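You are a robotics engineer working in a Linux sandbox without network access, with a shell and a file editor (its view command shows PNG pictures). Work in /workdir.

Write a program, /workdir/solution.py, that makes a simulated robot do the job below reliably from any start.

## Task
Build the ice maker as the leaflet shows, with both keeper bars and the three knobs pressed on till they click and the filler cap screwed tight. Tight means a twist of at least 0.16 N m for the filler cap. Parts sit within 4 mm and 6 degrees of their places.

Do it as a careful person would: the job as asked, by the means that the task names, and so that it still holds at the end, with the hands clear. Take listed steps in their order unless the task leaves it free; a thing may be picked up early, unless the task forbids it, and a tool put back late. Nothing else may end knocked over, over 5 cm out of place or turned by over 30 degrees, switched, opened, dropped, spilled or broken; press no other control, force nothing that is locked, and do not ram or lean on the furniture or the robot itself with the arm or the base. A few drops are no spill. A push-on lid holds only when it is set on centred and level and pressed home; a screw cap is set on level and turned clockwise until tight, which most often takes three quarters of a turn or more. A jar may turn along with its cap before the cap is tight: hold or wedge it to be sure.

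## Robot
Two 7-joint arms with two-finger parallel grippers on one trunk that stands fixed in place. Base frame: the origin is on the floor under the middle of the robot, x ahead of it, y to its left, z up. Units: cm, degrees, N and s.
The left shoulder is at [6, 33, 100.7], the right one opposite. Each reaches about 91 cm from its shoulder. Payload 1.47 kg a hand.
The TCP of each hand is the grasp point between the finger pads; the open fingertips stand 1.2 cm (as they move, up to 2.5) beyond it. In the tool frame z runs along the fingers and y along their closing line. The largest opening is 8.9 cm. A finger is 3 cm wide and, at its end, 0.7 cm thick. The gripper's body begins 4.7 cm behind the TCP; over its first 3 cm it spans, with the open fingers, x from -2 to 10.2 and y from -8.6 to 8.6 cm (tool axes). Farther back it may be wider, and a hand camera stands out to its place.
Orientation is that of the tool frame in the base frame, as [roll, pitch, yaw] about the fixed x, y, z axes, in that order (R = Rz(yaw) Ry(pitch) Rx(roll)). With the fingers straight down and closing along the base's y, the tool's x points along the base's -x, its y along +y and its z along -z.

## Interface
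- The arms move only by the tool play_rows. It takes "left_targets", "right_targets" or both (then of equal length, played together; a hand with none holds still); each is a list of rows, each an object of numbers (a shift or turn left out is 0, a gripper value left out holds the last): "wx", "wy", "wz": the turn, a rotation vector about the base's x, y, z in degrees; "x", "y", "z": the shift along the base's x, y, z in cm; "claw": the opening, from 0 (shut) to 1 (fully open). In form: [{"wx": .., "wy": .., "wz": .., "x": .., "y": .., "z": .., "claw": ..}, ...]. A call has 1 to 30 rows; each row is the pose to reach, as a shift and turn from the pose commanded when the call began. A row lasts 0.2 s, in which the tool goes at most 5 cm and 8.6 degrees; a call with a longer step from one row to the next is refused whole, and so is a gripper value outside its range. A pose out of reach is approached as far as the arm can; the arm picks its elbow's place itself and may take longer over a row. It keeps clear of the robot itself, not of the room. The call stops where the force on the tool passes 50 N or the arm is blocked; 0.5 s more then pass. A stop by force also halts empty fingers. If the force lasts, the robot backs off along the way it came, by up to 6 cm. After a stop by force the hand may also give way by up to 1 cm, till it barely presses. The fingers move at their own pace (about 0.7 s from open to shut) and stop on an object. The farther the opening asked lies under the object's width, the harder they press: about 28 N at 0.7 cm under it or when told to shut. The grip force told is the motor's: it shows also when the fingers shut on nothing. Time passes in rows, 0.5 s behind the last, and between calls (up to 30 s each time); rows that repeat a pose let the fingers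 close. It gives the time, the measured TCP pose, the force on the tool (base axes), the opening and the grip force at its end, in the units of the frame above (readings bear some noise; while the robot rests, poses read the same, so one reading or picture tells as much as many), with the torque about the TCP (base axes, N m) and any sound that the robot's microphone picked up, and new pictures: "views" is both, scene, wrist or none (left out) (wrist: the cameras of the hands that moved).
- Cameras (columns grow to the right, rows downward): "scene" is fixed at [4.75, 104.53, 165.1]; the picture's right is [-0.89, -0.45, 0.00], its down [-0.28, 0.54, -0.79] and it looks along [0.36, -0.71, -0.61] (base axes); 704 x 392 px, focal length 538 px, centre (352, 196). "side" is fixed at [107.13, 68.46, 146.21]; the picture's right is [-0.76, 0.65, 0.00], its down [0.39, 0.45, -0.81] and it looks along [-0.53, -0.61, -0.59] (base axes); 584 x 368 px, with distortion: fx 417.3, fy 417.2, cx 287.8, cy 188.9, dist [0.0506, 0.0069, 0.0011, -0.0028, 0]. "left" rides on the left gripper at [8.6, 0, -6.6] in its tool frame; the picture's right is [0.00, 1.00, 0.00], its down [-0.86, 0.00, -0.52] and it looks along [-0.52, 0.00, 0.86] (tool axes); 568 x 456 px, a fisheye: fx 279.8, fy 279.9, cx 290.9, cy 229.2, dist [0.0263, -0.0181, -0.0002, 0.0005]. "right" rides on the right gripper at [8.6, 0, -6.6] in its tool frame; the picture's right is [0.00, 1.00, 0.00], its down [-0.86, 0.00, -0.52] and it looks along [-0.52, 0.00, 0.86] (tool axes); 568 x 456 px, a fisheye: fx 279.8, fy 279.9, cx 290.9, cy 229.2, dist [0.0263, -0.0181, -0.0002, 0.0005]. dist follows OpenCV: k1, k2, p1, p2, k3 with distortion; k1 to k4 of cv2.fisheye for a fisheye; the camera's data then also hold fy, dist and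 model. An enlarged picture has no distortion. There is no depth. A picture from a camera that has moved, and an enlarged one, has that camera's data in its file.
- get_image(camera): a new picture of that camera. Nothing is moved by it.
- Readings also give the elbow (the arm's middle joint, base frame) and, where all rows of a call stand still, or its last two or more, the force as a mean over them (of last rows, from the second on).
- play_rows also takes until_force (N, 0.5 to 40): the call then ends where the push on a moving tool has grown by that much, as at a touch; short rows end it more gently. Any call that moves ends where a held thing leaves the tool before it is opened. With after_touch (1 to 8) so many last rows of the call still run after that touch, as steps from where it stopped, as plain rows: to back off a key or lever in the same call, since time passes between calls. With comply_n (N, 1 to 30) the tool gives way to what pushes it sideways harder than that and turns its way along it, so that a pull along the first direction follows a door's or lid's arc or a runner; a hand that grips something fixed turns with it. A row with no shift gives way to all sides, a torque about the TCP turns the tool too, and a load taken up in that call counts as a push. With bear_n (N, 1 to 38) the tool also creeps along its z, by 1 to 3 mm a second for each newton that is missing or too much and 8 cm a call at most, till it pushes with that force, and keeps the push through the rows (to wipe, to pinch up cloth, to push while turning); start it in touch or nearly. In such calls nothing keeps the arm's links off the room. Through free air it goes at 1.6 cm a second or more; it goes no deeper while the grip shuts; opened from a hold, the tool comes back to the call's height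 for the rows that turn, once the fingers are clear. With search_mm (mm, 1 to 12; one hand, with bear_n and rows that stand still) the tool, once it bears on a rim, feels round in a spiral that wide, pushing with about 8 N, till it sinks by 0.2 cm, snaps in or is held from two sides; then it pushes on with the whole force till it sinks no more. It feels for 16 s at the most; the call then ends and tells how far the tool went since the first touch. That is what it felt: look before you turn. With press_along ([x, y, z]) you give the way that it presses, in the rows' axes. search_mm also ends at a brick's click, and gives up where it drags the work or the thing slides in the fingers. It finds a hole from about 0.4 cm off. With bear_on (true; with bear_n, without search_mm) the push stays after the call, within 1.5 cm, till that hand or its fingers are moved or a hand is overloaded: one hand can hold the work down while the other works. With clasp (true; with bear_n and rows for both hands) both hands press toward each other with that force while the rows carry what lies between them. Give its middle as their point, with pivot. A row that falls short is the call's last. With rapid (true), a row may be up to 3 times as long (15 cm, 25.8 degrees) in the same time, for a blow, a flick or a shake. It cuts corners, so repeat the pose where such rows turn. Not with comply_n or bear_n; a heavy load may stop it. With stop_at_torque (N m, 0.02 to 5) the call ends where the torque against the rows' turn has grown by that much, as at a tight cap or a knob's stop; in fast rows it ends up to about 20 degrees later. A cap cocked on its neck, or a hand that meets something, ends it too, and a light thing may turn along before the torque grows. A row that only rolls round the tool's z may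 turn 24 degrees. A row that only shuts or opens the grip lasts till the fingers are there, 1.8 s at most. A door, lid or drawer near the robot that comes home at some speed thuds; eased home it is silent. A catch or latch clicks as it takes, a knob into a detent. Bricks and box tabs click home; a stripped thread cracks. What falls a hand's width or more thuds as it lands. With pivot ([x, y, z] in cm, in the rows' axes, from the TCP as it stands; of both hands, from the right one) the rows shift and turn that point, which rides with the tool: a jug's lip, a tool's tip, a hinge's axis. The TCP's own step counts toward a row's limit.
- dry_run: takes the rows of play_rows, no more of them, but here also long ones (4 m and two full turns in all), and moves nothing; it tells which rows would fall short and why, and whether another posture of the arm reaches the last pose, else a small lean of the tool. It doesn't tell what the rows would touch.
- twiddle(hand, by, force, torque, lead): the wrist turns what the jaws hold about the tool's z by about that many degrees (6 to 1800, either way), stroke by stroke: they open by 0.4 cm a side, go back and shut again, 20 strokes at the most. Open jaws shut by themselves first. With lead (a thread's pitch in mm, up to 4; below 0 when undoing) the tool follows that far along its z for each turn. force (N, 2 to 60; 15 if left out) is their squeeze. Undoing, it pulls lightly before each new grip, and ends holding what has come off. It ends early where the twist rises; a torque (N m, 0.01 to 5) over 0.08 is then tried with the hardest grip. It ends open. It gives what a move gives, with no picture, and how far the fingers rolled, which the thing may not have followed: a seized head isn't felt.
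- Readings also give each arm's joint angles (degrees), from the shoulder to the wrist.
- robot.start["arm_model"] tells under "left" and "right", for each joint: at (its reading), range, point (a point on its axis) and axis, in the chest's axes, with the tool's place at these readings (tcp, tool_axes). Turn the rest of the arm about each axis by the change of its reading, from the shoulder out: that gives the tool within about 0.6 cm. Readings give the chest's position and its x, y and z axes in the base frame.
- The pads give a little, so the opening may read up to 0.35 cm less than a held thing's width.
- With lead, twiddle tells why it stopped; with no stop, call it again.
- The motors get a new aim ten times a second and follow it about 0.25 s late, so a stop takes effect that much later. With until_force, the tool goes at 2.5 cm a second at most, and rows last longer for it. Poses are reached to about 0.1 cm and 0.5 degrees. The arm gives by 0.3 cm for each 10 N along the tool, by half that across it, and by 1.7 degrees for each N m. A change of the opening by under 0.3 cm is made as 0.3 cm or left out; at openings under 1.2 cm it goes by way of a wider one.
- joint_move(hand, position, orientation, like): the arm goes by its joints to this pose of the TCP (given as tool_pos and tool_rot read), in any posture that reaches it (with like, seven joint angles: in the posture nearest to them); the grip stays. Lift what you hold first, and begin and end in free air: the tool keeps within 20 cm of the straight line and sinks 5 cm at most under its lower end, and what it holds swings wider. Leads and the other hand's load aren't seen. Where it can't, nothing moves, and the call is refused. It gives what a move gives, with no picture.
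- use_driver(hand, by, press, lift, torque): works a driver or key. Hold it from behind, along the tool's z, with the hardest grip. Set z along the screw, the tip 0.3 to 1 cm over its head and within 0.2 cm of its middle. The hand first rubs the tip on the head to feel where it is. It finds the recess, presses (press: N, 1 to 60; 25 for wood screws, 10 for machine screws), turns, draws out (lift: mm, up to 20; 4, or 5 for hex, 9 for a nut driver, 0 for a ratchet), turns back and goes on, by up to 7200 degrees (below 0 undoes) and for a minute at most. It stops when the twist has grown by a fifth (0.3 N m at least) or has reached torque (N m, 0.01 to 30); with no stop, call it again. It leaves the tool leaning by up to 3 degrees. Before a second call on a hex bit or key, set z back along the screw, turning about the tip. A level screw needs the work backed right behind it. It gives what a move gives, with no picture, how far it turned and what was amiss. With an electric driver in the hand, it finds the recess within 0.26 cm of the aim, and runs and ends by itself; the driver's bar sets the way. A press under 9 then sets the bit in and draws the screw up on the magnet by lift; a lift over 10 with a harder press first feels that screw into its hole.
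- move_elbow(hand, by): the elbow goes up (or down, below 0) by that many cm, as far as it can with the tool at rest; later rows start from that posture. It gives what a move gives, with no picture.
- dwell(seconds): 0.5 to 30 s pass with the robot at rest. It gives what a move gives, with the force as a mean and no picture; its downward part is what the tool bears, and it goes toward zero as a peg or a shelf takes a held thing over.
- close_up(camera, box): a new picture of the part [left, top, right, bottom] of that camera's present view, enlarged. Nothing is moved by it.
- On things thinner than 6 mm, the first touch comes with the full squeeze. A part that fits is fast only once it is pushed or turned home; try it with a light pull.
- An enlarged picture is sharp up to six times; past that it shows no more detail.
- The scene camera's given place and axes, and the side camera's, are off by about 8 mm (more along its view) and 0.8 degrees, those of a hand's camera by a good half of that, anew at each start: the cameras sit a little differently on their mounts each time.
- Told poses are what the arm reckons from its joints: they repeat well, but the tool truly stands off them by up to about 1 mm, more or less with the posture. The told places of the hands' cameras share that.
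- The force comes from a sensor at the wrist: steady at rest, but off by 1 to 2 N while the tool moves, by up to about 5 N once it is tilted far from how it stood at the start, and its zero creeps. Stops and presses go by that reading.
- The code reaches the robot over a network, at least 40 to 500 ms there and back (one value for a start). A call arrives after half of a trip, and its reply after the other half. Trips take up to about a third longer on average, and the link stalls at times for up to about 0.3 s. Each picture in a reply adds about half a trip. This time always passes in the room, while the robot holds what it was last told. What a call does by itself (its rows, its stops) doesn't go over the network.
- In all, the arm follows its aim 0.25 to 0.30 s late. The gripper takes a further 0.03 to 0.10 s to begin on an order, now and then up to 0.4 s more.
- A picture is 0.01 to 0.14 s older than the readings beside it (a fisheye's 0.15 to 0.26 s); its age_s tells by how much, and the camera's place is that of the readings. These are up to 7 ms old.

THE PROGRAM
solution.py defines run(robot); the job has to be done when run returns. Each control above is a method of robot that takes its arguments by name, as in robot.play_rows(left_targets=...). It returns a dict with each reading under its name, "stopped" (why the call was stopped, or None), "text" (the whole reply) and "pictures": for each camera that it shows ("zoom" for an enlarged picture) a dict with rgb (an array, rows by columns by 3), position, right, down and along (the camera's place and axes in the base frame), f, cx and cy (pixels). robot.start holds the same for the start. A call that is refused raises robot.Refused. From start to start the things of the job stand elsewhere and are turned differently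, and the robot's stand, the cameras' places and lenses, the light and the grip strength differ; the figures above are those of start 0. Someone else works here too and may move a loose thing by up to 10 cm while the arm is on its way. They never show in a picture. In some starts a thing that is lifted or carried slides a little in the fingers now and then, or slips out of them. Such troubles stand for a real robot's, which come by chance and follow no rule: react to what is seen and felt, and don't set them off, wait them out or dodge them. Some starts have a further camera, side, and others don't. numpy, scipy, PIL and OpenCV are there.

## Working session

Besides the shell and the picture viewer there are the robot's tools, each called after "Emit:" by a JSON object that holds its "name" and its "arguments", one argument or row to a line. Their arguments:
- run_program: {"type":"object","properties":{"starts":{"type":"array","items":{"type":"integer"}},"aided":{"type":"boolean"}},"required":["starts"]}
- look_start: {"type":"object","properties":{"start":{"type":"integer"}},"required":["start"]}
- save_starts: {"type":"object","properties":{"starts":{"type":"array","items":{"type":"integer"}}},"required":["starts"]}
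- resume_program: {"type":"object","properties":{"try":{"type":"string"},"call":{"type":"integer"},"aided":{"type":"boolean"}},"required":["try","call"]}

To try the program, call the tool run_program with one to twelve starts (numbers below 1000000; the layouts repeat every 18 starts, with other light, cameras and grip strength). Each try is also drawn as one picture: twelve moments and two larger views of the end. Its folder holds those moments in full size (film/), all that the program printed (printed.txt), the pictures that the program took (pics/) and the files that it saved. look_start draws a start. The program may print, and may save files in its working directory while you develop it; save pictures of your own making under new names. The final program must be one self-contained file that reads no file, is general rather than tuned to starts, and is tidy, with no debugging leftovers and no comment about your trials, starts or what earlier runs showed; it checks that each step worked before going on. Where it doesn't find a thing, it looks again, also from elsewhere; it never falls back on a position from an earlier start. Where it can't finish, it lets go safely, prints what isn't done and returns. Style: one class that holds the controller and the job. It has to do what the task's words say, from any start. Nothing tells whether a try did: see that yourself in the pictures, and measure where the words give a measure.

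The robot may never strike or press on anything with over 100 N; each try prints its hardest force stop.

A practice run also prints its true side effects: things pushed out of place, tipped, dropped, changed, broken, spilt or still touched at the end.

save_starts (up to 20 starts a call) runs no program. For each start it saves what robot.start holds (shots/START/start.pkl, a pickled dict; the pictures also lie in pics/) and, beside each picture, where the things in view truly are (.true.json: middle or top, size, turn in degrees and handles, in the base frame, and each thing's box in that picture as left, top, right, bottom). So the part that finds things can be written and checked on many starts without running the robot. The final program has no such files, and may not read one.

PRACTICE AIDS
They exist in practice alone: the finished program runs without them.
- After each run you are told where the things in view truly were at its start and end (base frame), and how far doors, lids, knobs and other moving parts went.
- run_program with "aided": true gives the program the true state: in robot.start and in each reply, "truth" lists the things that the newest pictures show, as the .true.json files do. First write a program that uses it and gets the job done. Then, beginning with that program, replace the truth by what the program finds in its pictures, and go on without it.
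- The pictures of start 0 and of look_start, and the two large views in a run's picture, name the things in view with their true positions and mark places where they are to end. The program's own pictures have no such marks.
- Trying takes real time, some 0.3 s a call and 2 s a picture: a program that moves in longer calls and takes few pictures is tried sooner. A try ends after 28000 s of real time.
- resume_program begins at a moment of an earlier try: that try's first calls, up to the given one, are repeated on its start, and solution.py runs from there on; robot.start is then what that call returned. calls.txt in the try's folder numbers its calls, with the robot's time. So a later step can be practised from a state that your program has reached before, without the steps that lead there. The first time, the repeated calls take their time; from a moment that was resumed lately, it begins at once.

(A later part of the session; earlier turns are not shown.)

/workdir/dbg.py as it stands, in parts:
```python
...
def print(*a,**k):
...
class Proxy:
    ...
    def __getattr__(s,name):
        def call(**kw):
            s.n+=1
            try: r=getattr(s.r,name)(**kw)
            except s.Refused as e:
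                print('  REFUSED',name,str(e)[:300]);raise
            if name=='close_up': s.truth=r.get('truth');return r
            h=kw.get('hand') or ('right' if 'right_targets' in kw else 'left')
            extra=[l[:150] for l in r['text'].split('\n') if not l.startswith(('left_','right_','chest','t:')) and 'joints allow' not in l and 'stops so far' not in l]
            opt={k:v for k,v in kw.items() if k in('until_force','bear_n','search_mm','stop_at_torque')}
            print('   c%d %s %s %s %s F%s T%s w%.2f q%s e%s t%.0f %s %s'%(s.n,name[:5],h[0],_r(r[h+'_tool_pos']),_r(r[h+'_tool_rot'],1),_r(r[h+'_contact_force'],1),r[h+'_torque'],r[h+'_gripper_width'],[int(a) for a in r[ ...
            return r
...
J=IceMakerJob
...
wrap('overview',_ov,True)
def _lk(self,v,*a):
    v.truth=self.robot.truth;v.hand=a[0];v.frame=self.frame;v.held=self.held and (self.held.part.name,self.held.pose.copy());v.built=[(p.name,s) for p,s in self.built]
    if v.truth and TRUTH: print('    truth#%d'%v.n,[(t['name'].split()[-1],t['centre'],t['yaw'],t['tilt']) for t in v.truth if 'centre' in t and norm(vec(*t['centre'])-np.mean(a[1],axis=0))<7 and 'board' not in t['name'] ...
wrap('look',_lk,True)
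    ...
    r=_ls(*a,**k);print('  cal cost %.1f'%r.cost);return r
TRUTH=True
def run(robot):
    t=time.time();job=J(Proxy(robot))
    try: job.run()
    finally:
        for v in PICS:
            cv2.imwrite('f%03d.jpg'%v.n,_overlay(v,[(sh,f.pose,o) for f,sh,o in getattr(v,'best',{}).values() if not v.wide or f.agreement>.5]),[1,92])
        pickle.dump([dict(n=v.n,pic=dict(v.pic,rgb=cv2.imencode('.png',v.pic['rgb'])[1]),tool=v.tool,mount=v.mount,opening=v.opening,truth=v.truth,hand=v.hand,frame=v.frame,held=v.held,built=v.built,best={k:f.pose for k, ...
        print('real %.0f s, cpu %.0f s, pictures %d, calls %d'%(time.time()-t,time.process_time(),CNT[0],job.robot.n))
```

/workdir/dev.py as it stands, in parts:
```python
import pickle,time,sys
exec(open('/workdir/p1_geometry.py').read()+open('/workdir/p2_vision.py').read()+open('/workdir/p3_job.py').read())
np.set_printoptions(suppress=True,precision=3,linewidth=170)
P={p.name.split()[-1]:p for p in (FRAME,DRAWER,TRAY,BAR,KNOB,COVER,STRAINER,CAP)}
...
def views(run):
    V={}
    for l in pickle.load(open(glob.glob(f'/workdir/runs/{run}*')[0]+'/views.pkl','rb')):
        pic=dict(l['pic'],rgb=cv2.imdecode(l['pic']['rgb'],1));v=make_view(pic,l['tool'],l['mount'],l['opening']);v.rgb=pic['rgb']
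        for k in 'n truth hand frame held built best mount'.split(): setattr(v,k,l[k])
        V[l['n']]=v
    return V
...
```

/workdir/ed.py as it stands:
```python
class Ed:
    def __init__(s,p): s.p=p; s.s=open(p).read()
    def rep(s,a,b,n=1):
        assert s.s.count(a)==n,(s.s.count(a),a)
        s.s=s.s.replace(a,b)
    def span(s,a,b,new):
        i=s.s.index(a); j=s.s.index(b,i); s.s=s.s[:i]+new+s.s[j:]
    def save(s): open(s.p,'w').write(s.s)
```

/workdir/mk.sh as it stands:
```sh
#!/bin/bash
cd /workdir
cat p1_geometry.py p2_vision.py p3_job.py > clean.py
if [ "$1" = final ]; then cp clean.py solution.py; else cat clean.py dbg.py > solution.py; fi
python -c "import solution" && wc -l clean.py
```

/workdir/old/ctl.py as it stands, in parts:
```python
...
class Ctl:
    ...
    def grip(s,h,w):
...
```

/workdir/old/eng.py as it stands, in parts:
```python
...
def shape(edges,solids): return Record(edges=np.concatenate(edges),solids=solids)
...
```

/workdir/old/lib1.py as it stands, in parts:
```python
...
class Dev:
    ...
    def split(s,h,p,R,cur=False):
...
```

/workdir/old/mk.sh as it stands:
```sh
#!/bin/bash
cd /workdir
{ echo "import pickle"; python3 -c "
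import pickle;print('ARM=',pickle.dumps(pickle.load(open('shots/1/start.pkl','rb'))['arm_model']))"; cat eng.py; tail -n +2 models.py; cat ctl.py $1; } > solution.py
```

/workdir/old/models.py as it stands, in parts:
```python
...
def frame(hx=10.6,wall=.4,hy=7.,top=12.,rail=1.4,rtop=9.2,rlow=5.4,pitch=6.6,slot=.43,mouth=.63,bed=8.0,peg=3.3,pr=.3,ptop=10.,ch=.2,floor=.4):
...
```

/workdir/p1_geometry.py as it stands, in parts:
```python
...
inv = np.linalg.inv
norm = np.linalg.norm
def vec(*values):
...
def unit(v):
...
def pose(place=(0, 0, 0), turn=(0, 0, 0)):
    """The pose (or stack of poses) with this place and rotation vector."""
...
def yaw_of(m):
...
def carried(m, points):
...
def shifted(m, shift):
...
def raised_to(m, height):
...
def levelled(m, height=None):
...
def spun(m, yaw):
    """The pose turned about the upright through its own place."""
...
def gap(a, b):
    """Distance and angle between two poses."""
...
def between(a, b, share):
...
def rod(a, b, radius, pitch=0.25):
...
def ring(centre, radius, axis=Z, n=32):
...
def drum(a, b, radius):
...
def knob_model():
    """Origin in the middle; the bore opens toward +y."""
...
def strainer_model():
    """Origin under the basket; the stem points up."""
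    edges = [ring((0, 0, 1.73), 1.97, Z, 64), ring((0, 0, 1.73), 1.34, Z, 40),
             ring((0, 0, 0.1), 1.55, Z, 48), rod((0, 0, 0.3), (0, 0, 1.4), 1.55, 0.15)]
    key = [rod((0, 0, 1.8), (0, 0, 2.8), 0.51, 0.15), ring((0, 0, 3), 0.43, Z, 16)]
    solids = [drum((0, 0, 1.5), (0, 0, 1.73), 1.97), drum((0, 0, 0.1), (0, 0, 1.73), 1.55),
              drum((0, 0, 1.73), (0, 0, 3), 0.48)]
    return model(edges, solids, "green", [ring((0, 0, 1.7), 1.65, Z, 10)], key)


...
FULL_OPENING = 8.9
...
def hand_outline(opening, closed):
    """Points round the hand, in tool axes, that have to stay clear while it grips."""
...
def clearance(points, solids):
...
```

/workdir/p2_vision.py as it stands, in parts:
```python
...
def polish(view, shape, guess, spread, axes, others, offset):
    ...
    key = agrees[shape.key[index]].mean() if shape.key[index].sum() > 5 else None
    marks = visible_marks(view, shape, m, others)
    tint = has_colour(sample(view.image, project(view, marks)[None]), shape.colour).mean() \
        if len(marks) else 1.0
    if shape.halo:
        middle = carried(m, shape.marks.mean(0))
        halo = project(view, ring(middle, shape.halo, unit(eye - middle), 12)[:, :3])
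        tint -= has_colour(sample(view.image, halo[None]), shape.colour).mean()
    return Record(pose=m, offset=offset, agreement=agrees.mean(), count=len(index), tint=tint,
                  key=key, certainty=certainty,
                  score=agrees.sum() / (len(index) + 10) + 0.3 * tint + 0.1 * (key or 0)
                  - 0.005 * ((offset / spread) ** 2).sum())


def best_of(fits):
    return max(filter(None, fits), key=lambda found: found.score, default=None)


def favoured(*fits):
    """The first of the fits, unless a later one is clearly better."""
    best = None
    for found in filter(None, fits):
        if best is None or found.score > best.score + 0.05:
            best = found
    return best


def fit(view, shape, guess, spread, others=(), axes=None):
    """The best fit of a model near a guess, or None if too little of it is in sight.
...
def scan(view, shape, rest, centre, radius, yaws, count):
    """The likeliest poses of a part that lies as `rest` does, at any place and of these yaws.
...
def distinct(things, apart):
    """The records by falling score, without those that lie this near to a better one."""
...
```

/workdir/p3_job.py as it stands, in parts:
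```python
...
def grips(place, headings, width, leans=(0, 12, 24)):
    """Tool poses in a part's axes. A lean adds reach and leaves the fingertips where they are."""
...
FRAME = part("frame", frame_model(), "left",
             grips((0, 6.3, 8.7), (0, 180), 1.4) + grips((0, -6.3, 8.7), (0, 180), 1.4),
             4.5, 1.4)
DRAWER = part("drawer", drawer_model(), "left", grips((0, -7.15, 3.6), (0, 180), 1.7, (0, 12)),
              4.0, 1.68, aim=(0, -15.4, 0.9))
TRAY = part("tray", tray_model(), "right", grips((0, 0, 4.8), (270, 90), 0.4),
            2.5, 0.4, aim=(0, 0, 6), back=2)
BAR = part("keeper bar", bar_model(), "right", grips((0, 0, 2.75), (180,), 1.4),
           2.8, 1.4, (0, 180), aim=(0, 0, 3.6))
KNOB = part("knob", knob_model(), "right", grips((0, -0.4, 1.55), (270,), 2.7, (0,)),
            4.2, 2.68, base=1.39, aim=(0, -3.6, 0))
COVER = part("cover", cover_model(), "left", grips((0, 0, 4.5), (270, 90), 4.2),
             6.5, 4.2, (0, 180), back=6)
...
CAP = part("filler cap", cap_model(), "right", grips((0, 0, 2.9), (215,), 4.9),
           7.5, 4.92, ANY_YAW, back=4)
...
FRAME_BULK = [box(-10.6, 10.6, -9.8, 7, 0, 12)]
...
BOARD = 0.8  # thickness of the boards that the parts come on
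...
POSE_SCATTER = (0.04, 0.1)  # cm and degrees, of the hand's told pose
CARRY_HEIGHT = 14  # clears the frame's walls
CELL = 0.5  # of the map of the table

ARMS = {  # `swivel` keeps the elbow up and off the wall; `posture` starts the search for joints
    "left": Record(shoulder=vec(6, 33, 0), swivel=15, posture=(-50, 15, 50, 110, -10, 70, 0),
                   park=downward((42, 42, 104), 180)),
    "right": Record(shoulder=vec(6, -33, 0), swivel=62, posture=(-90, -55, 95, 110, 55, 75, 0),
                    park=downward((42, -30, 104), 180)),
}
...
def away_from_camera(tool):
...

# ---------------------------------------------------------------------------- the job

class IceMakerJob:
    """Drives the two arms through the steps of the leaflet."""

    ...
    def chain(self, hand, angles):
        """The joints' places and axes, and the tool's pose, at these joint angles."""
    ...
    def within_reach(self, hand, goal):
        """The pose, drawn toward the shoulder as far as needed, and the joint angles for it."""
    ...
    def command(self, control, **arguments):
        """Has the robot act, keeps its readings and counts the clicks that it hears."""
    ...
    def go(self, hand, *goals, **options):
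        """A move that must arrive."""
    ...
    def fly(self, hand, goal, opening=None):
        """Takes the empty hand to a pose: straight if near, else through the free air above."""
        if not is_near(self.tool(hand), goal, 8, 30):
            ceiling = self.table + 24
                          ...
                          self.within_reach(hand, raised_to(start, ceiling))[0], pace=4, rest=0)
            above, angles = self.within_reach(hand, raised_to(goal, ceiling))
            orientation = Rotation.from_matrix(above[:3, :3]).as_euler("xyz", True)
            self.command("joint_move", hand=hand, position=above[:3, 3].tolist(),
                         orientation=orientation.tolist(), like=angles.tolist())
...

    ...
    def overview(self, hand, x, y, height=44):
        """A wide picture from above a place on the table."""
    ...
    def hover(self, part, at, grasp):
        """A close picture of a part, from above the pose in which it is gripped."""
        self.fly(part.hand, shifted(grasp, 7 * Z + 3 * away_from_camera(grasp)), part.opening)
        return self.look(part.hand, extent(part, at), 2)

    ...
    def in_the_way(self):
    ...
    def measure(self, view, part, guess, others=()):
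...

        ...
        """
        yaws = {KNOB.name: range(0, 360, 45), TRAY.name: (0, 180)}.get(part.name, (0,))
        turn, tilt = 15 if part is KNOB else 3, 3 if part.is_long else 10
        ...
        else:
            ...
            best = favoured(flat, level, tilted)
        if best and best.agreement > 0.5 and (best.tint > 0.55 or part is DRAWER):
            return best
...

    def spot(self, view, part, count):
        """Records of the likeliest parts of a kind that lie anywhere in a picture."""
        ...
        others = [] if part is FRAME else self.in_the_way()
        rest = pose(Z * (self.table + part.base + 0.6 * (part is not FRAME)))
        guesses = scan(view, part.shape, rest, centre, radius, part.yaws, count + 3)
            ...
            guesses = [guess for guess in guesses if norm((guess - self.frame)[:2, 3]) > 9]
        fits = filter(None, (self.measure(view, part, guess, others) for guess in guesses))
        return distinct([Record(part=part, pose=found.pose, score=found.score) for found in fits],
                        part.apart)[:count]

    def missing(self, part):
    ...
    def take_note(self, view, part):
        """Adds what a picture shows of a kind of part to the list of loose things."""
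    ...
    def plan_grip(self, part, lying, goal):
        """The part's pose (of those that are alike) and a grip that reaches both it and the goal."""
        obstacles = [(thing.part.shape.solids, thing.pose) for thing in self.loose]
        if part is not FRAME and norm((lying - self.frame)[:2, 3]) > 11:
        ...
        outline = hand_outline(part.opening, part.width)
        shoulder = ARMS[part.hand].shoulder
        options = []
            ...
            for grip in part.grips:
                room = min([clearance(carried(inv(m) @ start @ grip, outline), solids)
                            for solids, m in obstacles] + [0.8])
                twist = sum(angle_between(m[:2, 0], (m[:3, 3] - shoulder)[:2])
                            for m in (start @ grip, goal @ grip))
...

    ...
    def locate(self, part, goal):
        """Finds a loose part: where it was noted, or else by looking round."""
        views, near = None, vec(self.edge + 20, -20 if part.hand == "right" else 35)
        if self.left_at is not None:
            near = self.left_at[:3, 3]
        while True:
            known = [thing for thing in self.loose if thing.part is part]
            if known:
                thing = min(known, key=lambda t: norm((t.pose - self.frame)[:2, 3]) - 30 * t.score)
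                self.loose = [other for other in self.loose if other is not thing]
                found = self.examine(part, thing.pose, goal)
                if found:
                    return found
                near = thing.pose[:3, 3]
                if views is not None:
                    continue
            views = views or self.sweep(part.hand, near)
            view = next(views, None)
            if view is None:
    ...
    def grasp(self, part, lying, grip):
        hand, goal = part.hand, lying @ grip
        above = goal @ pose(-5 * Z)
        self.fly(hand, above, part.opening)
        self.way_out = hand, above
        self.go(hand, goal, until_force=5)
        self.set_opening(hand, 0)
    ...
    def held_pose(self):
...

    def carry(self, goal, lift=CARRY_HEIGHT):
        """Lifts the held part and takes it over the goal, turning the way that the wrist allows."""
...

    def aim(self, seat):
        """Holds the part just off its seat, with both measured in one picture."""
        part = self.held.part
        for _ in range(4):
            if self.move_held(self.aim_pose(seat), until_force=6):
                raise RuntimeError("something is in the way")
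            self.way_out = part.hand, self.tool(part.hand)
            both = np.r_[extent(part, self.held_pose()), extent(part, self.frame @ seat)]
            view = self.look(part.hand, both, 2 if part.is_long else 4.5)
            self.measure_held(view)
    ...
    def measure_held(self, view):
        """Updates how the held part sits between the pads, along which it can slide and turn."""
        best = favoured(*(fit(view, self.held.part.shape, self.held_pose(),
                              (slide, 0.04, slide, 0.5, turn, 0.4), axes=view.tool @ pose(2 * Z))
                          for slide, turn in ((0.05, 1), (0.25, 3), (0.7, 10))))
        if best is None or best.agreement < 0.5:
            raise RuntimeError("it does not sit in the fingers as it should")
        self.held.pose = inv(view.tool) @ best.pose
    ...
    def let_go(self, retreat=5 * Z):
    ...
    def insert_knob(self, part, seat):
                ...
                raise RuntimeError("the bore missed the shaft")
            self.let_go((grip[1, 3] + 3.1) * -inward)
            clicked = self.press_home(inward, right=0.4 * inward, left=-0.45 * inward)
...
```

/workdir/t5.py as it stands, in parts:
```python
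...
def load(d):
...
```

```bash
cd /workdir && cat > /tmp/e.py <<'EOF'
from ed import Ed
e=Ed('p1_geometry.py')
e.span('''    edges = [ring((0, 0, 1.73), 1.97, Z, 64)''','''    solids = [drum((0, 0, 1.5)''','''    edges = [ring((0, 0, 1.73), 1.97, Z, 64), ring((0, 0, 1.5), 1.97, Z, 40),
             ring((0, 0, 1.73), 1.34, Z, 40), ring((0, 0, 0.1), 1.55, Z, 48),
             rod((0, 0, 0.3), (0, 0, 1.4), 1.55, 0.15)]
    key = [rod((0, 0, 1.8), (0, 0, 2.8), 0.51, 0.15), ring((0, 0, 2.94), 0.46, Z, 16)]
''')
e.rep('drum((0, 0, 1.73), (0, 0, 3), 0.48)]','drum((0, 0, 1.73), (0, 0, 2.94), 0.48)]')
e.save()
e=Ed('p2_vision.py')
e.span('''    return Record(pose=m, offset=offset''','''def best_of''','''    match = agrees.sum() / (len(index) + 10) - 0.005 * ((offset / spread) ** 2).sum()
    return Record(pose=m, offset=offset, agreement=agrees.mean(), count=len(index), tint=tint,
                  key=key, certainty=certainty, match=match,
                  score=match + 0.3 * tint + 0.1 * (key or 0))


''')
e.rep('''"""The first of the fits, unless a later one is clearly better."""''','''"""The first of the fits, unless the edges of a later one match clearly better."""''')
e.rep('found.score > best.score + 0.05','found.match > best.match + 0.05')
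e.save()
e=Ed('p3_job.py')
e.rep('''CARRY_HEIGHT = 14  # clears the frame's walls
''','''OVER_PARTS, OVER_FRAME = 6, 14  # heights at which a carried part clears them
''')
e.span('''    def carry(self''','''    def aim(self''','''    def carry(self, goal, lift=OVER_PARTS):
        """Takes the held part over the goal, turning the way that the wrist allows.

        It goes low, and rises only where it or the hand comes near the frame.
        """
        part, to_tool = self.held.part, inv(self.held.pose)
        hand, start = part.hand, self.held_pose()
        low = self.table + part.base + lift
        high = low if part is FRAME else max(self.table + OVER_FRAME, start[2, 3], goal[2, 3])
        end, angles = self.within_reach(hand, raised_to(goal, high) @ to_tool)
        end = end @ self.held.pose
        spin = yaw_of(end @ inv(start))
        wrist_axis = self.chain(hand, angles)[1][6]
        roll = (angles[6] - self.state[f"{hand}_joint angles"][6]) * np.sign(wrist_axis[2])
        spin += 360 * round((roll - spin) / 360)
        steps = 2 + int(max(abs(spin) / 6.4, norm((end - start)[:2, 3]) / 2.4))
        path = [spun(between(start, spun(end, -spin), share), spin * share)
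                for share in np.linspace(0, 1, steps)]
        for m in path[1:-1]:
            outward = ((m @ to_tool)[:3, 3] - ARMS[hand].shoulder) * (1, 1, 0)
            m[:3, 3] += unit(outward) * max(0, 32 - norm(outward))
        body = np.r_[part.shape.edges[:, :3], carried(to_tool, hand_outline(part.width, part.width))]
        near = [clearance(carried(inv(self.frame) @ m, body) * (1, 1, 0), FRAME_BULK) < 2.5
                for m in path]
        for k, m in enumerate(path):
            m[2, 3] = high if any(near[max(0, k - 1):k + 2]) else low
        path = [m @ to_tool for m in path]
        self.go(hand, self.within_reach(hand, path[0])[0], *path[1:], pace=2.5)

''')
e.span('''        best = favoured(*(fit(view, self.held.part.shape''','''        if best is None or best.agreement < 0.5:
            raise RuntimeError("it does not sit in the fingers''','''        part = self.held.part
        spin = 0.5 if part is COVER else 0.05  # only its round neck can turn about the tool's axis
        best = favoured(*(fit(view, part.shape, self.held_pose(),
                              (slide, 0.04, slide, 0.5, turn, max(0.4, spin * turn)),
                              axes=view.tool @ pose(2 * Z))
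                          for slide, turn in ((0.05, 1), (0.25, 3), (0.7, 10))))
''')
e.save()
e=Ed('dbg.py')
e.rep('''            try: r=getattr(s.r,name)(**kw)
''','''            drop=name=='play_rows' and DROP[0] is not None
            if drop:
                key=[k for k in kw if k.endswith('targets')][0];rows=kw[key];k=2+int(DROP[0]*(len(rows)-2));rows=rows[:k+2];rows[min(k,len(rows)-1)]=dict(rows[min(k,len(rows)-1)],claw=DROP[1]);kw[key]=rows;DROP[0]=None
            try: r=getattr(s.r,name)(**kw)
''')
e.rep('''            if name=='close_up':''','''            if drop:
                print('  DROP at row',k,r['text'].count('thud'));r=s.r.play_rows(**{key:[{'claw':0}]});r['stopped']='the held thing left the tool (emulated)'
            if name=='close_up':''')
e.rep('TRUTH=True\n','''TRUTH=True
DROP=[None,0];P_DROP=0.0
_carry=J.carry
def carry(self,*a):
    import zlib
    if not hasattr(self,'rng'): self.rng=np.random.default_rng(zlib.crc32(self.robot.start['pictures']['scene']['rgb'].tobytes()));self.drops={}
    k=(self.held.part.name,len(self.built))
    if self.held.part is not FRAME and self.drops.get(k,0)<2 and self.rng.random()<P_DROP:
        self.drops[k]=self.drops.get(k,0)+1;DROP[:]=self.rng.random(),min(1,(self.held.part.width+2)/FULL_OPENING)
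    return _carry(self,*a)
J.carry=carry
_install=J.install
def install(self,part,insert):
    try: _install(self,part,insert)
    except RuntimeError as e:
        if not P_DROP or part is DRAWER: raise
        print('SKIPPED',e);self.left_at=None
J.install=install
''')
e.rep('''def _lk(self,v,*a):
''','''def _lk(self,v,*a):
    v.left_at=self.left_at
''')
e.rep("built=v.built,","built=v.built,left_at=v.left_at,wide=v.wide,")
e.rep("P_DROP=0.0","P_DROP=0.65")
e.save()
e=Ed('dev.py')
e.rep("setattr(v,k,l[k])","setattr(v,k,l[k])\n        v.left_at=l.get('left_at');v.wide=l.get('wide')")
e.save()
EOF
python /tmp/e.py && ./mk.sh && grep -n "left_at" p3_job.py
```

```text
1585 clean.py
104:        self.left_at = None  # where the part in work left the hand
533:        if self.left_at is not None:
534:            near = self.left_at[:3, 3]
649:        part, self.left_at = self.held.part, self.held_pose()
685:                self.left_at, self.held = self.held_pose(), None
758:        self.left_at = None
776:        elif not self.held and self.left_at is not None and self.push_drawer_home("left"):
919:            self.left_at = None
```

```bash
cd /workdir && cat > /tmp/e.py <<'EOF'
from ed import Ed
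e=Ed('p3_job.py')
e.rep('''KNOB = part("knob", knob_model(), "right", grips((0, -0.4, 1.55), (270,), 2.7, (0,)),
''','''KNOB = part("knob", knob_model(), "right",
            grips((0, -0.4, 1.55), (270,), 2.7, (0, 25)) + grips((0, -0.4, 1.55), (90,), 2.7, (0,)),
''')
e.rep('''OVER_PARTS, OVER_FRAME =''','''LANDINGS = (0.6, 2.8, 6.5, 9, 12.3)  # heights of what a falling part may come to rest on
OVER_PARTS, OVER_FRAME =''')
e.span('''        yaws = {KNOB.name''','''        if best and best.agreement > 0.5 and (best.tint''','''        def tilted(m, shift, tilt):
            tilts = tilt * (part is not BAR) + 0.1, tilt * (part is not KNOB) + 0.1
            return fit(view, part.shape, m, (0.5, 0.5, shift, *tilts, turn), others, m)

        yaws = {KNOB.name: range(0, 360, 45), TRAY.name: (0, 180)}.get(part.name, (0,))
        turn = 15 if part is KNOB else 3
        best = level = best_of(fit(view, part.shape, spun(levelled(guess), yaw),
                                   (0.5, 0.5, 0.4, 0.2, 0.2, turn), others) for yaw in yaws)
        if level and part is not FRAME:
            rise = level.pose[2, 3] - part.base - self.table
            height = self.table + part.base + BOARD * (rise > BOARD / 2)
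            flat = rise < 2 * BOARD and fit(view, part.shape, levelled(level.pose, height),
                                            (0.3, 0.3, 0.02, 0.1, 0.1, turn / 3), others)
            turned = spun(guess, yaw_of(level.pose) - yaw_of(guess))
            best = favoured(flat, level, tilted(turned, 0.4, 3 if part.is_long else 10))
            if best.agreement < 0.75 and self.left_at is not None:
                best = favoured(best, tilted(guess, 0.8, 10), tilted(best.pose, 0.8, 10))
''')
e.span('''        rest = pose(Z * (self.table + part.base + 0.6''','''        fits = filter(None, (self.measure''','''        heights = (0,) if part is FRAME else LANDINGS[:1 if self.left_at is None else None]
        guesses = [guess for height in heights
                   for guess in scan(view, part.shape, pose(Z * (self.table + part.base + height)),
                                     centre, radius, part.yaws, count + 3)]
        if part is DRAWER:  # its model also matches the frame's walls
            guesses = [guess for guess in guesses if norm((guess - self.frame)[:2, 3]) > 9]
''')
e.rep('''        return distinct([Record(part=part, pose=found.pose, score=found.score) for found in fits],
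                        part.apart)[:count]
''','''        seats = [self.frame @ seat for kind, seat in self.built if kind is part]
        return distinct([Record(part=part, pose=found.pose, score=found.score) for found in fits
                         if all(gap(found.pose, seat)[0] > 1.5 for seat in seats)],
                        part.apart)[:count]
''')
e.span('''        obstacles = [(thing.part.shape.solids, thing.pose) for''','''        shoulder = ARMS[part.hand].shoulder''','''        obstacles = [(thing.part.shape, thing.pose) for thing in self.loose]
        obstacles += [] if part is FRAME else self.in_the_way()
        outline = hand_outline(part.opening, part.width)
''')
e.rep('''                room = min([clearance(carried(inv(m) @ start @ grip, outline), solids)
                            for solids, m in obstacles] + [0.8])
''','''                swept = np.r_[carried(start @ grip, outline), carried(above(start @ grip), outline)]
                room = min([clearance(carried(inv(m), swept), shape.solids)
                            for shape, m in obstacles] + [0.8])
''')
e.rep('''self.fly(part.hand, shifted(grasp, 7 * Z + 3 * away_from_camera(grasp)), part.opening)''','''self.fly(part.hand, above(grasp), part.opening)''')
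e.rep('''

# ---------------------------------------------------------------------------- the job
''','''

def above(grasp):
    """The tool pose from which the camera has a part in sight that is gripped at `grasp`."""
    return shifted(grasp, 7 * Z + 3 * away_from_camera(grasp))


# ---------------------------------------------------------------------------- the job
''')
e.rep('''            above, angles = self.within_reach(hand, raised_to(goal, ceiling))
            orientation = Rotation.from_matrix(above[:3, :3]).as_euler("xyz", True)
            self.command("joint_move", hand=hand, position=above[:3, 3].tolist(),''','''            high, angles = self.within_reach(hand, raised_to(goal, ceiling))
            orientation = Rotation.from_matrix(high[:3, :3]).as_euler("xyz", True)
            self.command("joint_move", hand=hand, position=high[:3, 3].tolist(),''')
e.rep('''        above = goal @ pose(-5 * Z)
        self.fly(hand, above, part.opening)
        self.way_out = hand, above
''','''        ready = goal @ pose(-5 * Z)
        self.fly(hand, ready, part.opening)
        self.way_out = hand, ready
''')
e.span('''        """Finds a loose part: where it was noted''','''                self.loose = [other for other in self.loose if other is not thing]''','''        """Finds a loose part: where it was noted, or else by looking round.

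        One that has left the hand comes first, as it may lie in the way of the others.
        """
        def known():
            return [thing for thing in self.loose if thing.part is part]

        views, near = None, vec(self.edge + 20, -20 if part.hand == "right" else 35)
        first = self.frame
        if self.left_at is not None:
            near, first = self.left_at[:3, 3], self.left_at
            if len(known()) < self.missing(part):
                self.take_note(self.overview(part.hand, *near[:2], height=32), part)
        while True:
            if known():
                thing = min(known(), key=lambda t: norm((t.pose - first)[:2, 3]) - 30 * t.score)
''')
e.rep("self.let_go((grip[1, 3] + 3.1) * -inward)","self.let_go((carried(grip, 2.4 * Z)[1] + 3.1) * -inward)")
e.save()
EOF
python /tmp/e.py && ./mk.sh && cat > t9.py <<'EOF'
from dev import *
V=views('017_start12')
st=pickle.load(open('shots/12/start.pkl','rb'))
class R: start=st
J=IceMakerJob(R)
for n in (22,27,28,44,47):
    v=V[n]
    if not v.truth: continue
    J.frame=v.frame;J.built=[(P[a.split()[-1]],s) for a,s in v.built];J.left_at=np.eye(4)
    part=TRAY if n<40 else KNOB
    t=time.time();r=J.spot(v,part,J.missing(part))
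    print(n,round(time.time()-t,1),[(x.pose[:3,3].round(1),round(x.score,2)) for x in r],[t['centre'] for t in v.truth if part.name in t['name']])
t=time.time();print(J.plan_grip(CAP,pose((40,-30,74.8)),J.frame@pose((0,0,20))) is None,time.time()-t)
EOF
python t9.py
```

```text
1606 clean.py
22 18.7 [(array([ 59.3, -36.8,  74.8]), np.float64(1.26)), (array([ 59.3, -27.9,  74.8]), np.float64(1.2)), (array([ 62.5, -24.4,  82.9]), np.float64(0.79))] [[57.5, -17.0, 76.5], [58.1, -28.0, 76.5], [58.1, -36.8, 76.5]]
27 16.7 [(array([ 59.3, -36.6,  74.8]), np.float64(1.33))] [[57.5, -17.0, 76.5], [50.2, 7.0, 82.3], [58.2, -36.6, 76.5]]
28 11.9 [(array([ 59.3, -36.6,  74.8]), np.float64(1.24)), (array([ 53.8, -39. ,  73.7]), np.float64(0.81))] [[57.5, -17.0, 76.5], [50.2, 7.0, 82.3], [58.2, -36.6, 76.5]]
44 5.8 [(array([ 36.2, -21.8,  76.2]), np.float64(1.25))] [[48.5, -5.5, 75.4], [36.2, -21.8, 76.2], [36.2, -27.4, 76.2]]
47 22.0 [(array([48.5, -5.5, 75.4]), np.float64(1.18)), (array([45.9,  6.4, 84.7]), np.float64(1.09)), (array([38.3,  6.2, 86.5]), np.float64(1.05))] [[48.5, -5.5, 75.4], [51.6, 1.7, 82.4], [36.2, -27.4, 76.2]]
False 0.021277666091918945
```

```bash
cd /workdir && wc -l p1_geometry.py p2_vision.py p3_job.py dbg.py && cat mk.sh && cat p1_geometry.py
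```

```text
  313 p1_geometry.py
  323 p2_vision.py
  970 p3_job.py
  120 dbg.py
 1726 total
#!/bin/bash
cd /workdir
cat p1_geometry.py p2_vision.py p3_job.py > clean.py
if [ "$1" = final ]; then cp clean.py solution.py; else cat clean.py dbg.py > solution.py; fi
python -c "import solution" && wc -l clean.py
"""Builds the ice maker: drawer, trays, keeper bars, knobs, cover, strainer and filler cap.

Every part has an edge model, which is searched for and fitted in the pictures of the hand
cameras. Poses are 4x4 matrices; units are cm, degrees and N.
"""
from types import SimpleNamespace as Record

import cv2
import numpy as np
from scipy.optimize import least_squares
from scipy.spatial.transform import Rotation

# ---------------------------------------------------------------------------- geometry

X, Y, Z = np.eye(3)
inv = np.linalg.inv
norm = np.linalg.norm


def vec(*values):
    return np.array(values, float)


def unit(v):
    return v / np.maximum(norm(v, axis=-1, keepdims=True), 1e-9)


def pose(place=(0, 0, 0), turn=(0, 0, 0)):
    """The pose (or stack of poses) with this place and rotation vector."""
    place, turn = np.broadcast_arrays(np.array(place, float), np.array(turn, float))
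    m = np.zeros(place.shape[:-1] + (4, 4))
    m[..., :3, :3] = Rotation.from_rotvec(turn.copy(), degrees=True).as_matrix()
    m[..., :3, 3] = place
    m[..., 3, 3] = 1
    return m


def turn_of(m):
    return Rotation.from_matrix(m[:3, :3]).as_rotvec(degrees=True)


def yaw_of(m):
    return np.degrees(np.arctan2(m[1, 0], m[0, 0]))


def angle_between(u, v):
    return np.degrees(np.arccos(np.clip(unit(u) @ unit(v), -1, 1)))


def carried(m, points):
    return np.asarray(points, float) @ m[:3, :3].T + m[:3, 3]


def shifted(m, shift):
    return pose(shift) @ m


def raised_to(m, height):
    return shifted(m, Z * max(0, height - m[2, 3]))


def levelled(m, height=None):
    return pose((*m[:2, 3], m[2, 3] if height is None else height), Z * yaw_of(m))


def spun(m, yaw):
    """The pose turned about the upright through its own place."""
    return pose(m[:3, 3], Z * yaw) @ shifted(m, -m[:3, 3])


def gap(a, b):
    """Distance and angle between two poses."""
    return norm(a[:3, 3] - b[:3, 3]), norm(turn_of(b @ inv(a)))


def is_near(a, b, distance, angle):
    return all(np.less(gap(a, b), (distance, angle)))


def between(a, b, share):
    m = pose(turn=turn_of(b @ inv(a)) * share) @ a
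    m[:3, 3] = a[:3, 3] + (b[:3, 3] - a[:3, 3]) * share
    return m


def downward(place, heading, lean=0):
    """A tool pose, fingers down, with the camera looking toward `heading`.

    A positive lean tips the fingers toward the side that the camera rides on.
    """
    return pose(place, Z * heading) @ pose(turn=Y * (180 + lean))


def swivel(joints):
    """How far (radians) the elbow is swung from upright round the line from shoulder to wrist."""
    along = unit(joints[4] - joints[0])
    up, elbow = unit(Z - along * along[2]), joints[3] - joints[0]
    return np.arctan2(elbow @ np.cross(up, along), elbow @ up)


# ---------------------------------------------------------------------------- part models
# An edge point is a row (place, tangent, bulge). With a bulge it stands for the outline of a
# rod of that radius round the place. A solid is a convex set of rows (normal, offset).

def line(a, b, bulge=0.0, pitch=0.25):
    a, b = vec(*a), vec(*b)
    n = max(1, int(norm(b - a) / pitch + 0.4))
    places = a + (b - a) * ((np.arange(n) + 0.5) / n)[:, None]
    return np.c_[places, np.tile(unit(b - a), (n, 1)), np.full(n, bulge)]


def rod(a, b, radius, pitch=0.25):
    return np.r_[line(a, b, radius, pitch), line(a, b, -radius, pitch)]


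def ring(centre, radius, axis=Z, n=32):
    u = unit(np.cross(axis, X if abs(axis[0]) < 0.5 else Y))
    v = np.cross(axis, u)
    a = (np.arange(n)[:, None] + 0.5) * 2 * np.pi / n
    return np.c_[vec(*centre) + radius * (np.cos(a) * u + np.sin(a) * v),
                 np.cos(a) * v - np.sin(a) * u, np.zeros(n)]


def rim(hx, hy, z, corner, bulges=(0,)):
    """The four sides of a level rectangle, short of its corners. A bulge above 0 is outward."""
    sides = [((s * hx, s * (corner - hy), z), (s * hx, s * (hy - corner), z)) for s in (-1, 1)]
    sides += [((s * (hx - corner), s * hy, z), (s * (corner - hx), s * hy, z)) for s in (-1, 1)]
    return np.concatenate([line(a, b, bulge) for a, b in sides for bulge in bulges])


def box(x0, x1, y0, y1, z0, z1):
    corners = vec((x0, y0, z0), (x1, y1, z1))
    return np.c_[np.r_[np.eye(3), -np.eye(3)], np.r_[corners.max(0), -corners.min(0)]]


def drum(a, b, radius):
    a, b = vec(*a), vec(*b)
    axis = unit(b - a)
    normals = ring((0, 0, 0), 1, axis, 16)[:, :3]
    return np.r_[np.c_[normals, normals @ a + 0.98 * radius],
                 [np.r_[axis, axis @ b], np.r_[-axis, -axis @ a]]]


def model(edges, solids, colour, marks, key=(), halo=0.0):
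    """`marks` are points that show the colour, and `halo` is a distance from the middle at which
    it does not show. `key` edges tell which way round a part lies."""
    rows = np.concatenate([*edges, *key])
    is_key = np.arange(len(rows)) >= sum(len(e) for e in edges)
    return Record(edges=rows, key=is_key, solids=solids, colour=colour, halo=halo,
                  marks=np.concatenate(marks)[:, :3])


def frame_model():
    """Origin under the middle; the drawer opening faces -y."""
    edges, marks = [], []
    solids = [box(-10.6, 10.6, -6.2, 7, 0, 0.5), box(-10.6, 10.6, 6.6, 7, 0, 7.9)]
    for s in (-1, 1):
        solids += [box(s * 10.2, s * 10.6, -7, 7, 0, 12),
                   box(-10.6, 10.6, s * 5.6, s * 7, 5.4, 7.9)]
        edges += [line((s * x, -6.8, z), (s * x, 6.8, z))
                  for x, z in ((10.6, 12), (10.2, 12), (10.6, 0))]
        edges += [line((-10.2, s * 5.6, 5.4), (10.2, s * 5.6, 5.4)),
                  line((-10.6, s * 7, 0), (10.6, s * 7, 0))]
        marks += [line((-9, s * 6.3, 7), (9, s * 6.3, 7), pitch=2)]
        for t in (-1, 1):
            edges += [line((s * 10.6, t * 7, 0.2), (s * 10.6, t * 7, 11.7)),
                      line((s * 10.2, t * 7, 9.5), (s * 10.2, t * 7, 11.7)),
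                      rod((t * 3.3, s * 6.3, 9.3), (t * 3.3, s * 6.3, 9.85), 0.3, 0.15)]
            for a, b in ((0.68, 5.92), (7.28, 10.2)):
                solids.append(box(t * a, t * b, s * 5.6, s * 7, 7.9, 9.2))
                edges += [line((t * (a + 0.1), s * y, 9.2), (t * (b - 0.1), s * y, 9.2))
                          for y in (5.6, 7)]
            for x in (-6.6, 0, 6.6):
                edges.append(line((x + t * 0.68, s * 5.7, 9.2), (x + t * 0.68, s * 6.9, 9.2)))
                edges += [line((x + t * 0.43, s * y, 8.1), (x + t * 0.43, s * y, 8.9))
                          for y in (5.6, 7)]
    edges.append(line((-10.2, -7, 5.4), (10.2, -7, 5.4)))
    return model(edges, solids, "plain", marks)


def drawer_model():
    """Origin under the middle of the bin; the handle is at -y."""
    handle = [rod((s * 2.39, -7.89, 1.6), (s * 2.39, -7.89, 2.7), 0.1) for s in (-1, 1)]
    for z in (1.4, 2.95):
        handle.append(rod((-2.1, -7.89, z), (2.1, -7.89, z), 0.1))
        handle += [rod((s * 2.39, -7.6, z), (s * 2.39, -6.75, z), 0.1) for s in (-1, 1)]
    solids = [box(-2.49, 2.49, -7.89, -6.6, 1.4, 2.95), box(-2.39, 2.39, -7.99, -6.6, 1.4, 2.95),
              box(-2.39, 2.39, -7.89, -6.6, 1.3, 3.05)]
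    edges = [rim(9.98, 6.59, 4.35, 0.8), rim(9.7, 6.31, 4.3, 0.5), rim(9.72, 6.37, 0.23, 0.8)]
    return model(edges, solids, "blue", [line((-2, -7.4, 2.6), (2, -7.4, 2.6), pitch=0.5)], handle)


def tray_model():
    """Origin under the middle of the cups; the long shaft points to -y."""
    lip = rim(2.715, 5.22, 2.12, 0.7, (0.095, -0.095))
    edges = [lip[abs(lip[:, 0]) > 0.8], rim(2.35, 4.8, 0.05, 0.6, (0.1,)),
             rod((0, -7, 1.77), (0, -5.75, 1.77), 0.4), rod((0, 5.75, 1.77), (0, 6.8, 1.77), 0.4),
             ring((0, 6.92, 1.77), 0.37, Y, 10), rod((0, -2.2, 3.32), (0, 2.2, 3.32), 0.21)]
    for s in (-1, 1):
        edges += [rod((0, s * 2.3, 2.35), (0, s * 2.3, 3.15), 0.21),
                  rod((0, s * 2.8, 1.98), (0, s * 4.8, 1.98), 0.21),
                  ring((0, s * 5.42, 1.77), 0.68, Y, 12)]
        edges += [rod((s * 0.45, y, 1.95), (s * 2.2, y, 1.95), 0.13) for y in (-2.6, 0, 2.6)]
    key = [rod((0, -9, 1.77), (0, -7.3, 1.77), 0.4), ring((0, -9.18, 1.77), 0.37, Y, 10)]
    solids = [box(-2.5, 2.5, -4.9, 4.9, 0.1, 1), box(-2.63, 2.63, -5.13, 5.13, 1, 1.76),
              box(-0.17, 0.17, -2.4, 2.4, 0, 3.36), box(-0.17, 0.17, -5.3, 5.3, 0, 2),
              drum((0, -9.18, 1.77), (0, -5.3, 1.77), 0.4),
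              drum((0, 5.3, 1.77), (0, 6.92, 1.77), 0.4)]
    marks = [line((x, -4, 1.5), (x, 4, 1.5), pitch=2) for x in (-1.5, 1.5)]
    marks.append(line((0, -9, 1.77), (0, -7.2, 1.77), pitch=0.4))
    return model(edges, solids, "blue", marks, key)


def bar_model():
    """Origin under the middle; the bar runs along x and its holes along z."""
    edges = [rim(10.02, 0.72, z, 0.15) for z in (0.05, 1.18)]
    edges += [line((x, y, 0.1), (x, y, 1.1)) for x in (-10.02, 10.02) for y in (-0.72, 0.72)]
    return model(edges, [box(-10.02, 10.02, -0.72, 0.72, 0.05, 1.18)], "plain",
                 [line((-9.6, 0, 0.8), (9.6, 0, 0.8), pitch=2.2)],
                 [ring((x, 0, 1.18), 0.32, Z, 12) for x in (-3.3, 3.3)])


def knob_model():
    """Origin in the middle; the bore opens toward +y."""
    edges = [rod((0, -0.6, 0), (0, 0.9, 0), 1.38, 0.12), ring((0, -0.9, 0), 1.38, Y),
             ring((0, -1.1, 0), 1.18, Y), ring((0, 1.11, 0), 1.37, Y)]
    solids = [drum((0, -0.9, 0), (0, 1.11, 0), 1.38), drum((0, -1.1, 0), (0, 1.1, 0), 1.17)]
    return model(edges, solids, "blue", [ring((0, y, 0), 0.7, Y, 4) for y in (-0.5, 0.5)],
                 [ring((0, 1.11, 0), 0.61, Y, 16)], halo=2.2)


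def cover_model():
    """Origin in the middle of the skirt's lower edge."""
    edges = [rim(10.73, 7.13, 1.8, 0.6, (0.285,)), rim(11, 7.4, 0, 0.7),
             rod((0, 0, 2.3), (0, 0, 3.7), 2.1), ring((0, 0, 4), 2.09)]
    solids = [box(-11, 11, -7.4, 7.4, 0, 1.8), box(-10.73, 10.73, -7.13, 7.13, 0, 2.08),
              drum((0, 0, 2), (0, 0, 4), 2.09)]
    return model(edges, solids, "plain", [ring((0, 0, 2), 5.5, Z, 10)], [ring((0, 0, 4), 1.64)])


def strainer_model():
    """Origin under the basket; the stem points up."""
    edges = [ring((0, 0, 1.73), 1.97, Z, 64), ring((0, 0, 1.5), 1.97, Z, 40),
             ring((0, 0, 1.73), 1.34, Z, 40), ring((0, 0, 0.1), 1.55, Z, 48),
             rod((0, 0, 0.3), (0, 0, 1.4), 1.55, 0.15)]
    key = [rod((0, 0, 1.8), (0, 0, 2.8), 0.51, 0.15), ring((0, 0, 2.94), 0.46, Z, 16)]
    solids = [drum((0, 0, 1.5), (0, 0, 1.73), 1.97), drum((0, 0, 0.1), (0, 0, 1.73), 1.55),
              drum((0, 0, 1.73), (0, 0, 2.94), 0.48)]
    return model(edges, solids, "green", [ring((0, 0, 1.7), 1.65, Z, 10)], key)


def cap_model():
    """Origin in the middle of the open end."""
    edges = [rod((0, 0, 0.3), (0, 0, 2.6), 2.5, 0.15), ring((0, 0, 0), 2.5, Z, 48),
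             ring((0, 0, 2.86), 2.5, Z, 48), ring((0, 0, 3.08), 2.31, Z, 48)]
    solids = [drum((0, 0, 0), (0, 0, 2.86), 2.5), drum((0, 0, 0), (0, 0, 3.08), 2.31)]
    return model(edges, solids, "blue", [ring((0, 0, 2.5), 1.8, Z, 10)], halo=3.6)


def joined(members, fillers=()):
    """One model from (model, pose) pairs; the first gives the colour, and fillers only hide."""
    edges = [np.c_[carried(m, member.edges[:, :3]), member.edges[:, 3:6] @ m[:3, :3].T,
                   member.edges[:, 6]] for member, m in members]
    solids = []
    for member, m in [*members, *fillers]:
        for solid in member.solids:
            normals = solid[:, :3] @ m[:3, :3].T
            solids.append(np.c_[normals, solid[:, 3] + normals @ m[:3, 3]])
    first, m = members[0]
    return model(edges, solids, first.colour, [carried(m, first.marks)])


# ---------------------------------------------------------------------------- the hand

FULL_OPENING = 8.9
CAMERA_MOUNT = pose((8.6, 0, -6.6), Y * -31.1) @ pose(turn=Z * 90)


def fingertip(opening):
    """How far the fingertips stand beyond the TCP."""
    return 2.5 - 1.3 * (opening / FULL_OPENING) ** 2.5


def hand_solids(opening):
    """What hides things from the hand's own camera, in tool axes."""
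    half, tip = opening / 2, fingertip(opening)
    solids = [box(-2, 2.6, -4.5, 4.5, -9, -4.7)]
    for s in (-1, 1):
        solids += [box(-1.5, 1.5, s * half, s * (half + 0.75), -3, tip),
                   box(-1.5, 1.5, s * half, s * (half + 1.3), -3, tip - 1.8),
                   box(-1.8, 1.8, s * half, s * (half + 2.8), -5, tip - 4)]
    return solids


def hand_outline(opening, closed):
    """Points round the hand, in tool axes, that have to stay clear while it grips."""
    tip = fingertip(closed)
    return vec(*[(x, s * y, z) for s in (-1, 1)
                 for y, z, xs in ((opening / 2, tip, (-1.5, 0, 1.5)),
                                  (opening / 2 + 0.8, tip, (-1.5, 0, 1.5)),
                                  (opening / 2 + 1.3, tip - 2, (-1.5, 1.5)),
                                  (opening / 2 + 2.6, -2, (-1.8, 1.8)),
                                  (6.6 + opening / 4.5, -4.7, (-2, 0, 2)),
                                  (4.5, -4.7, (-2, 2, 5)), (2.5, -4.7, (6, 8, 10.2)),
                                  (2.5, -7, (11.5,)))
                 for x in xs])


def clearance(points, solids):
    return min((points @ s[:, :3].T - s[:, 3]).max(1).min() for s in solids)
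```

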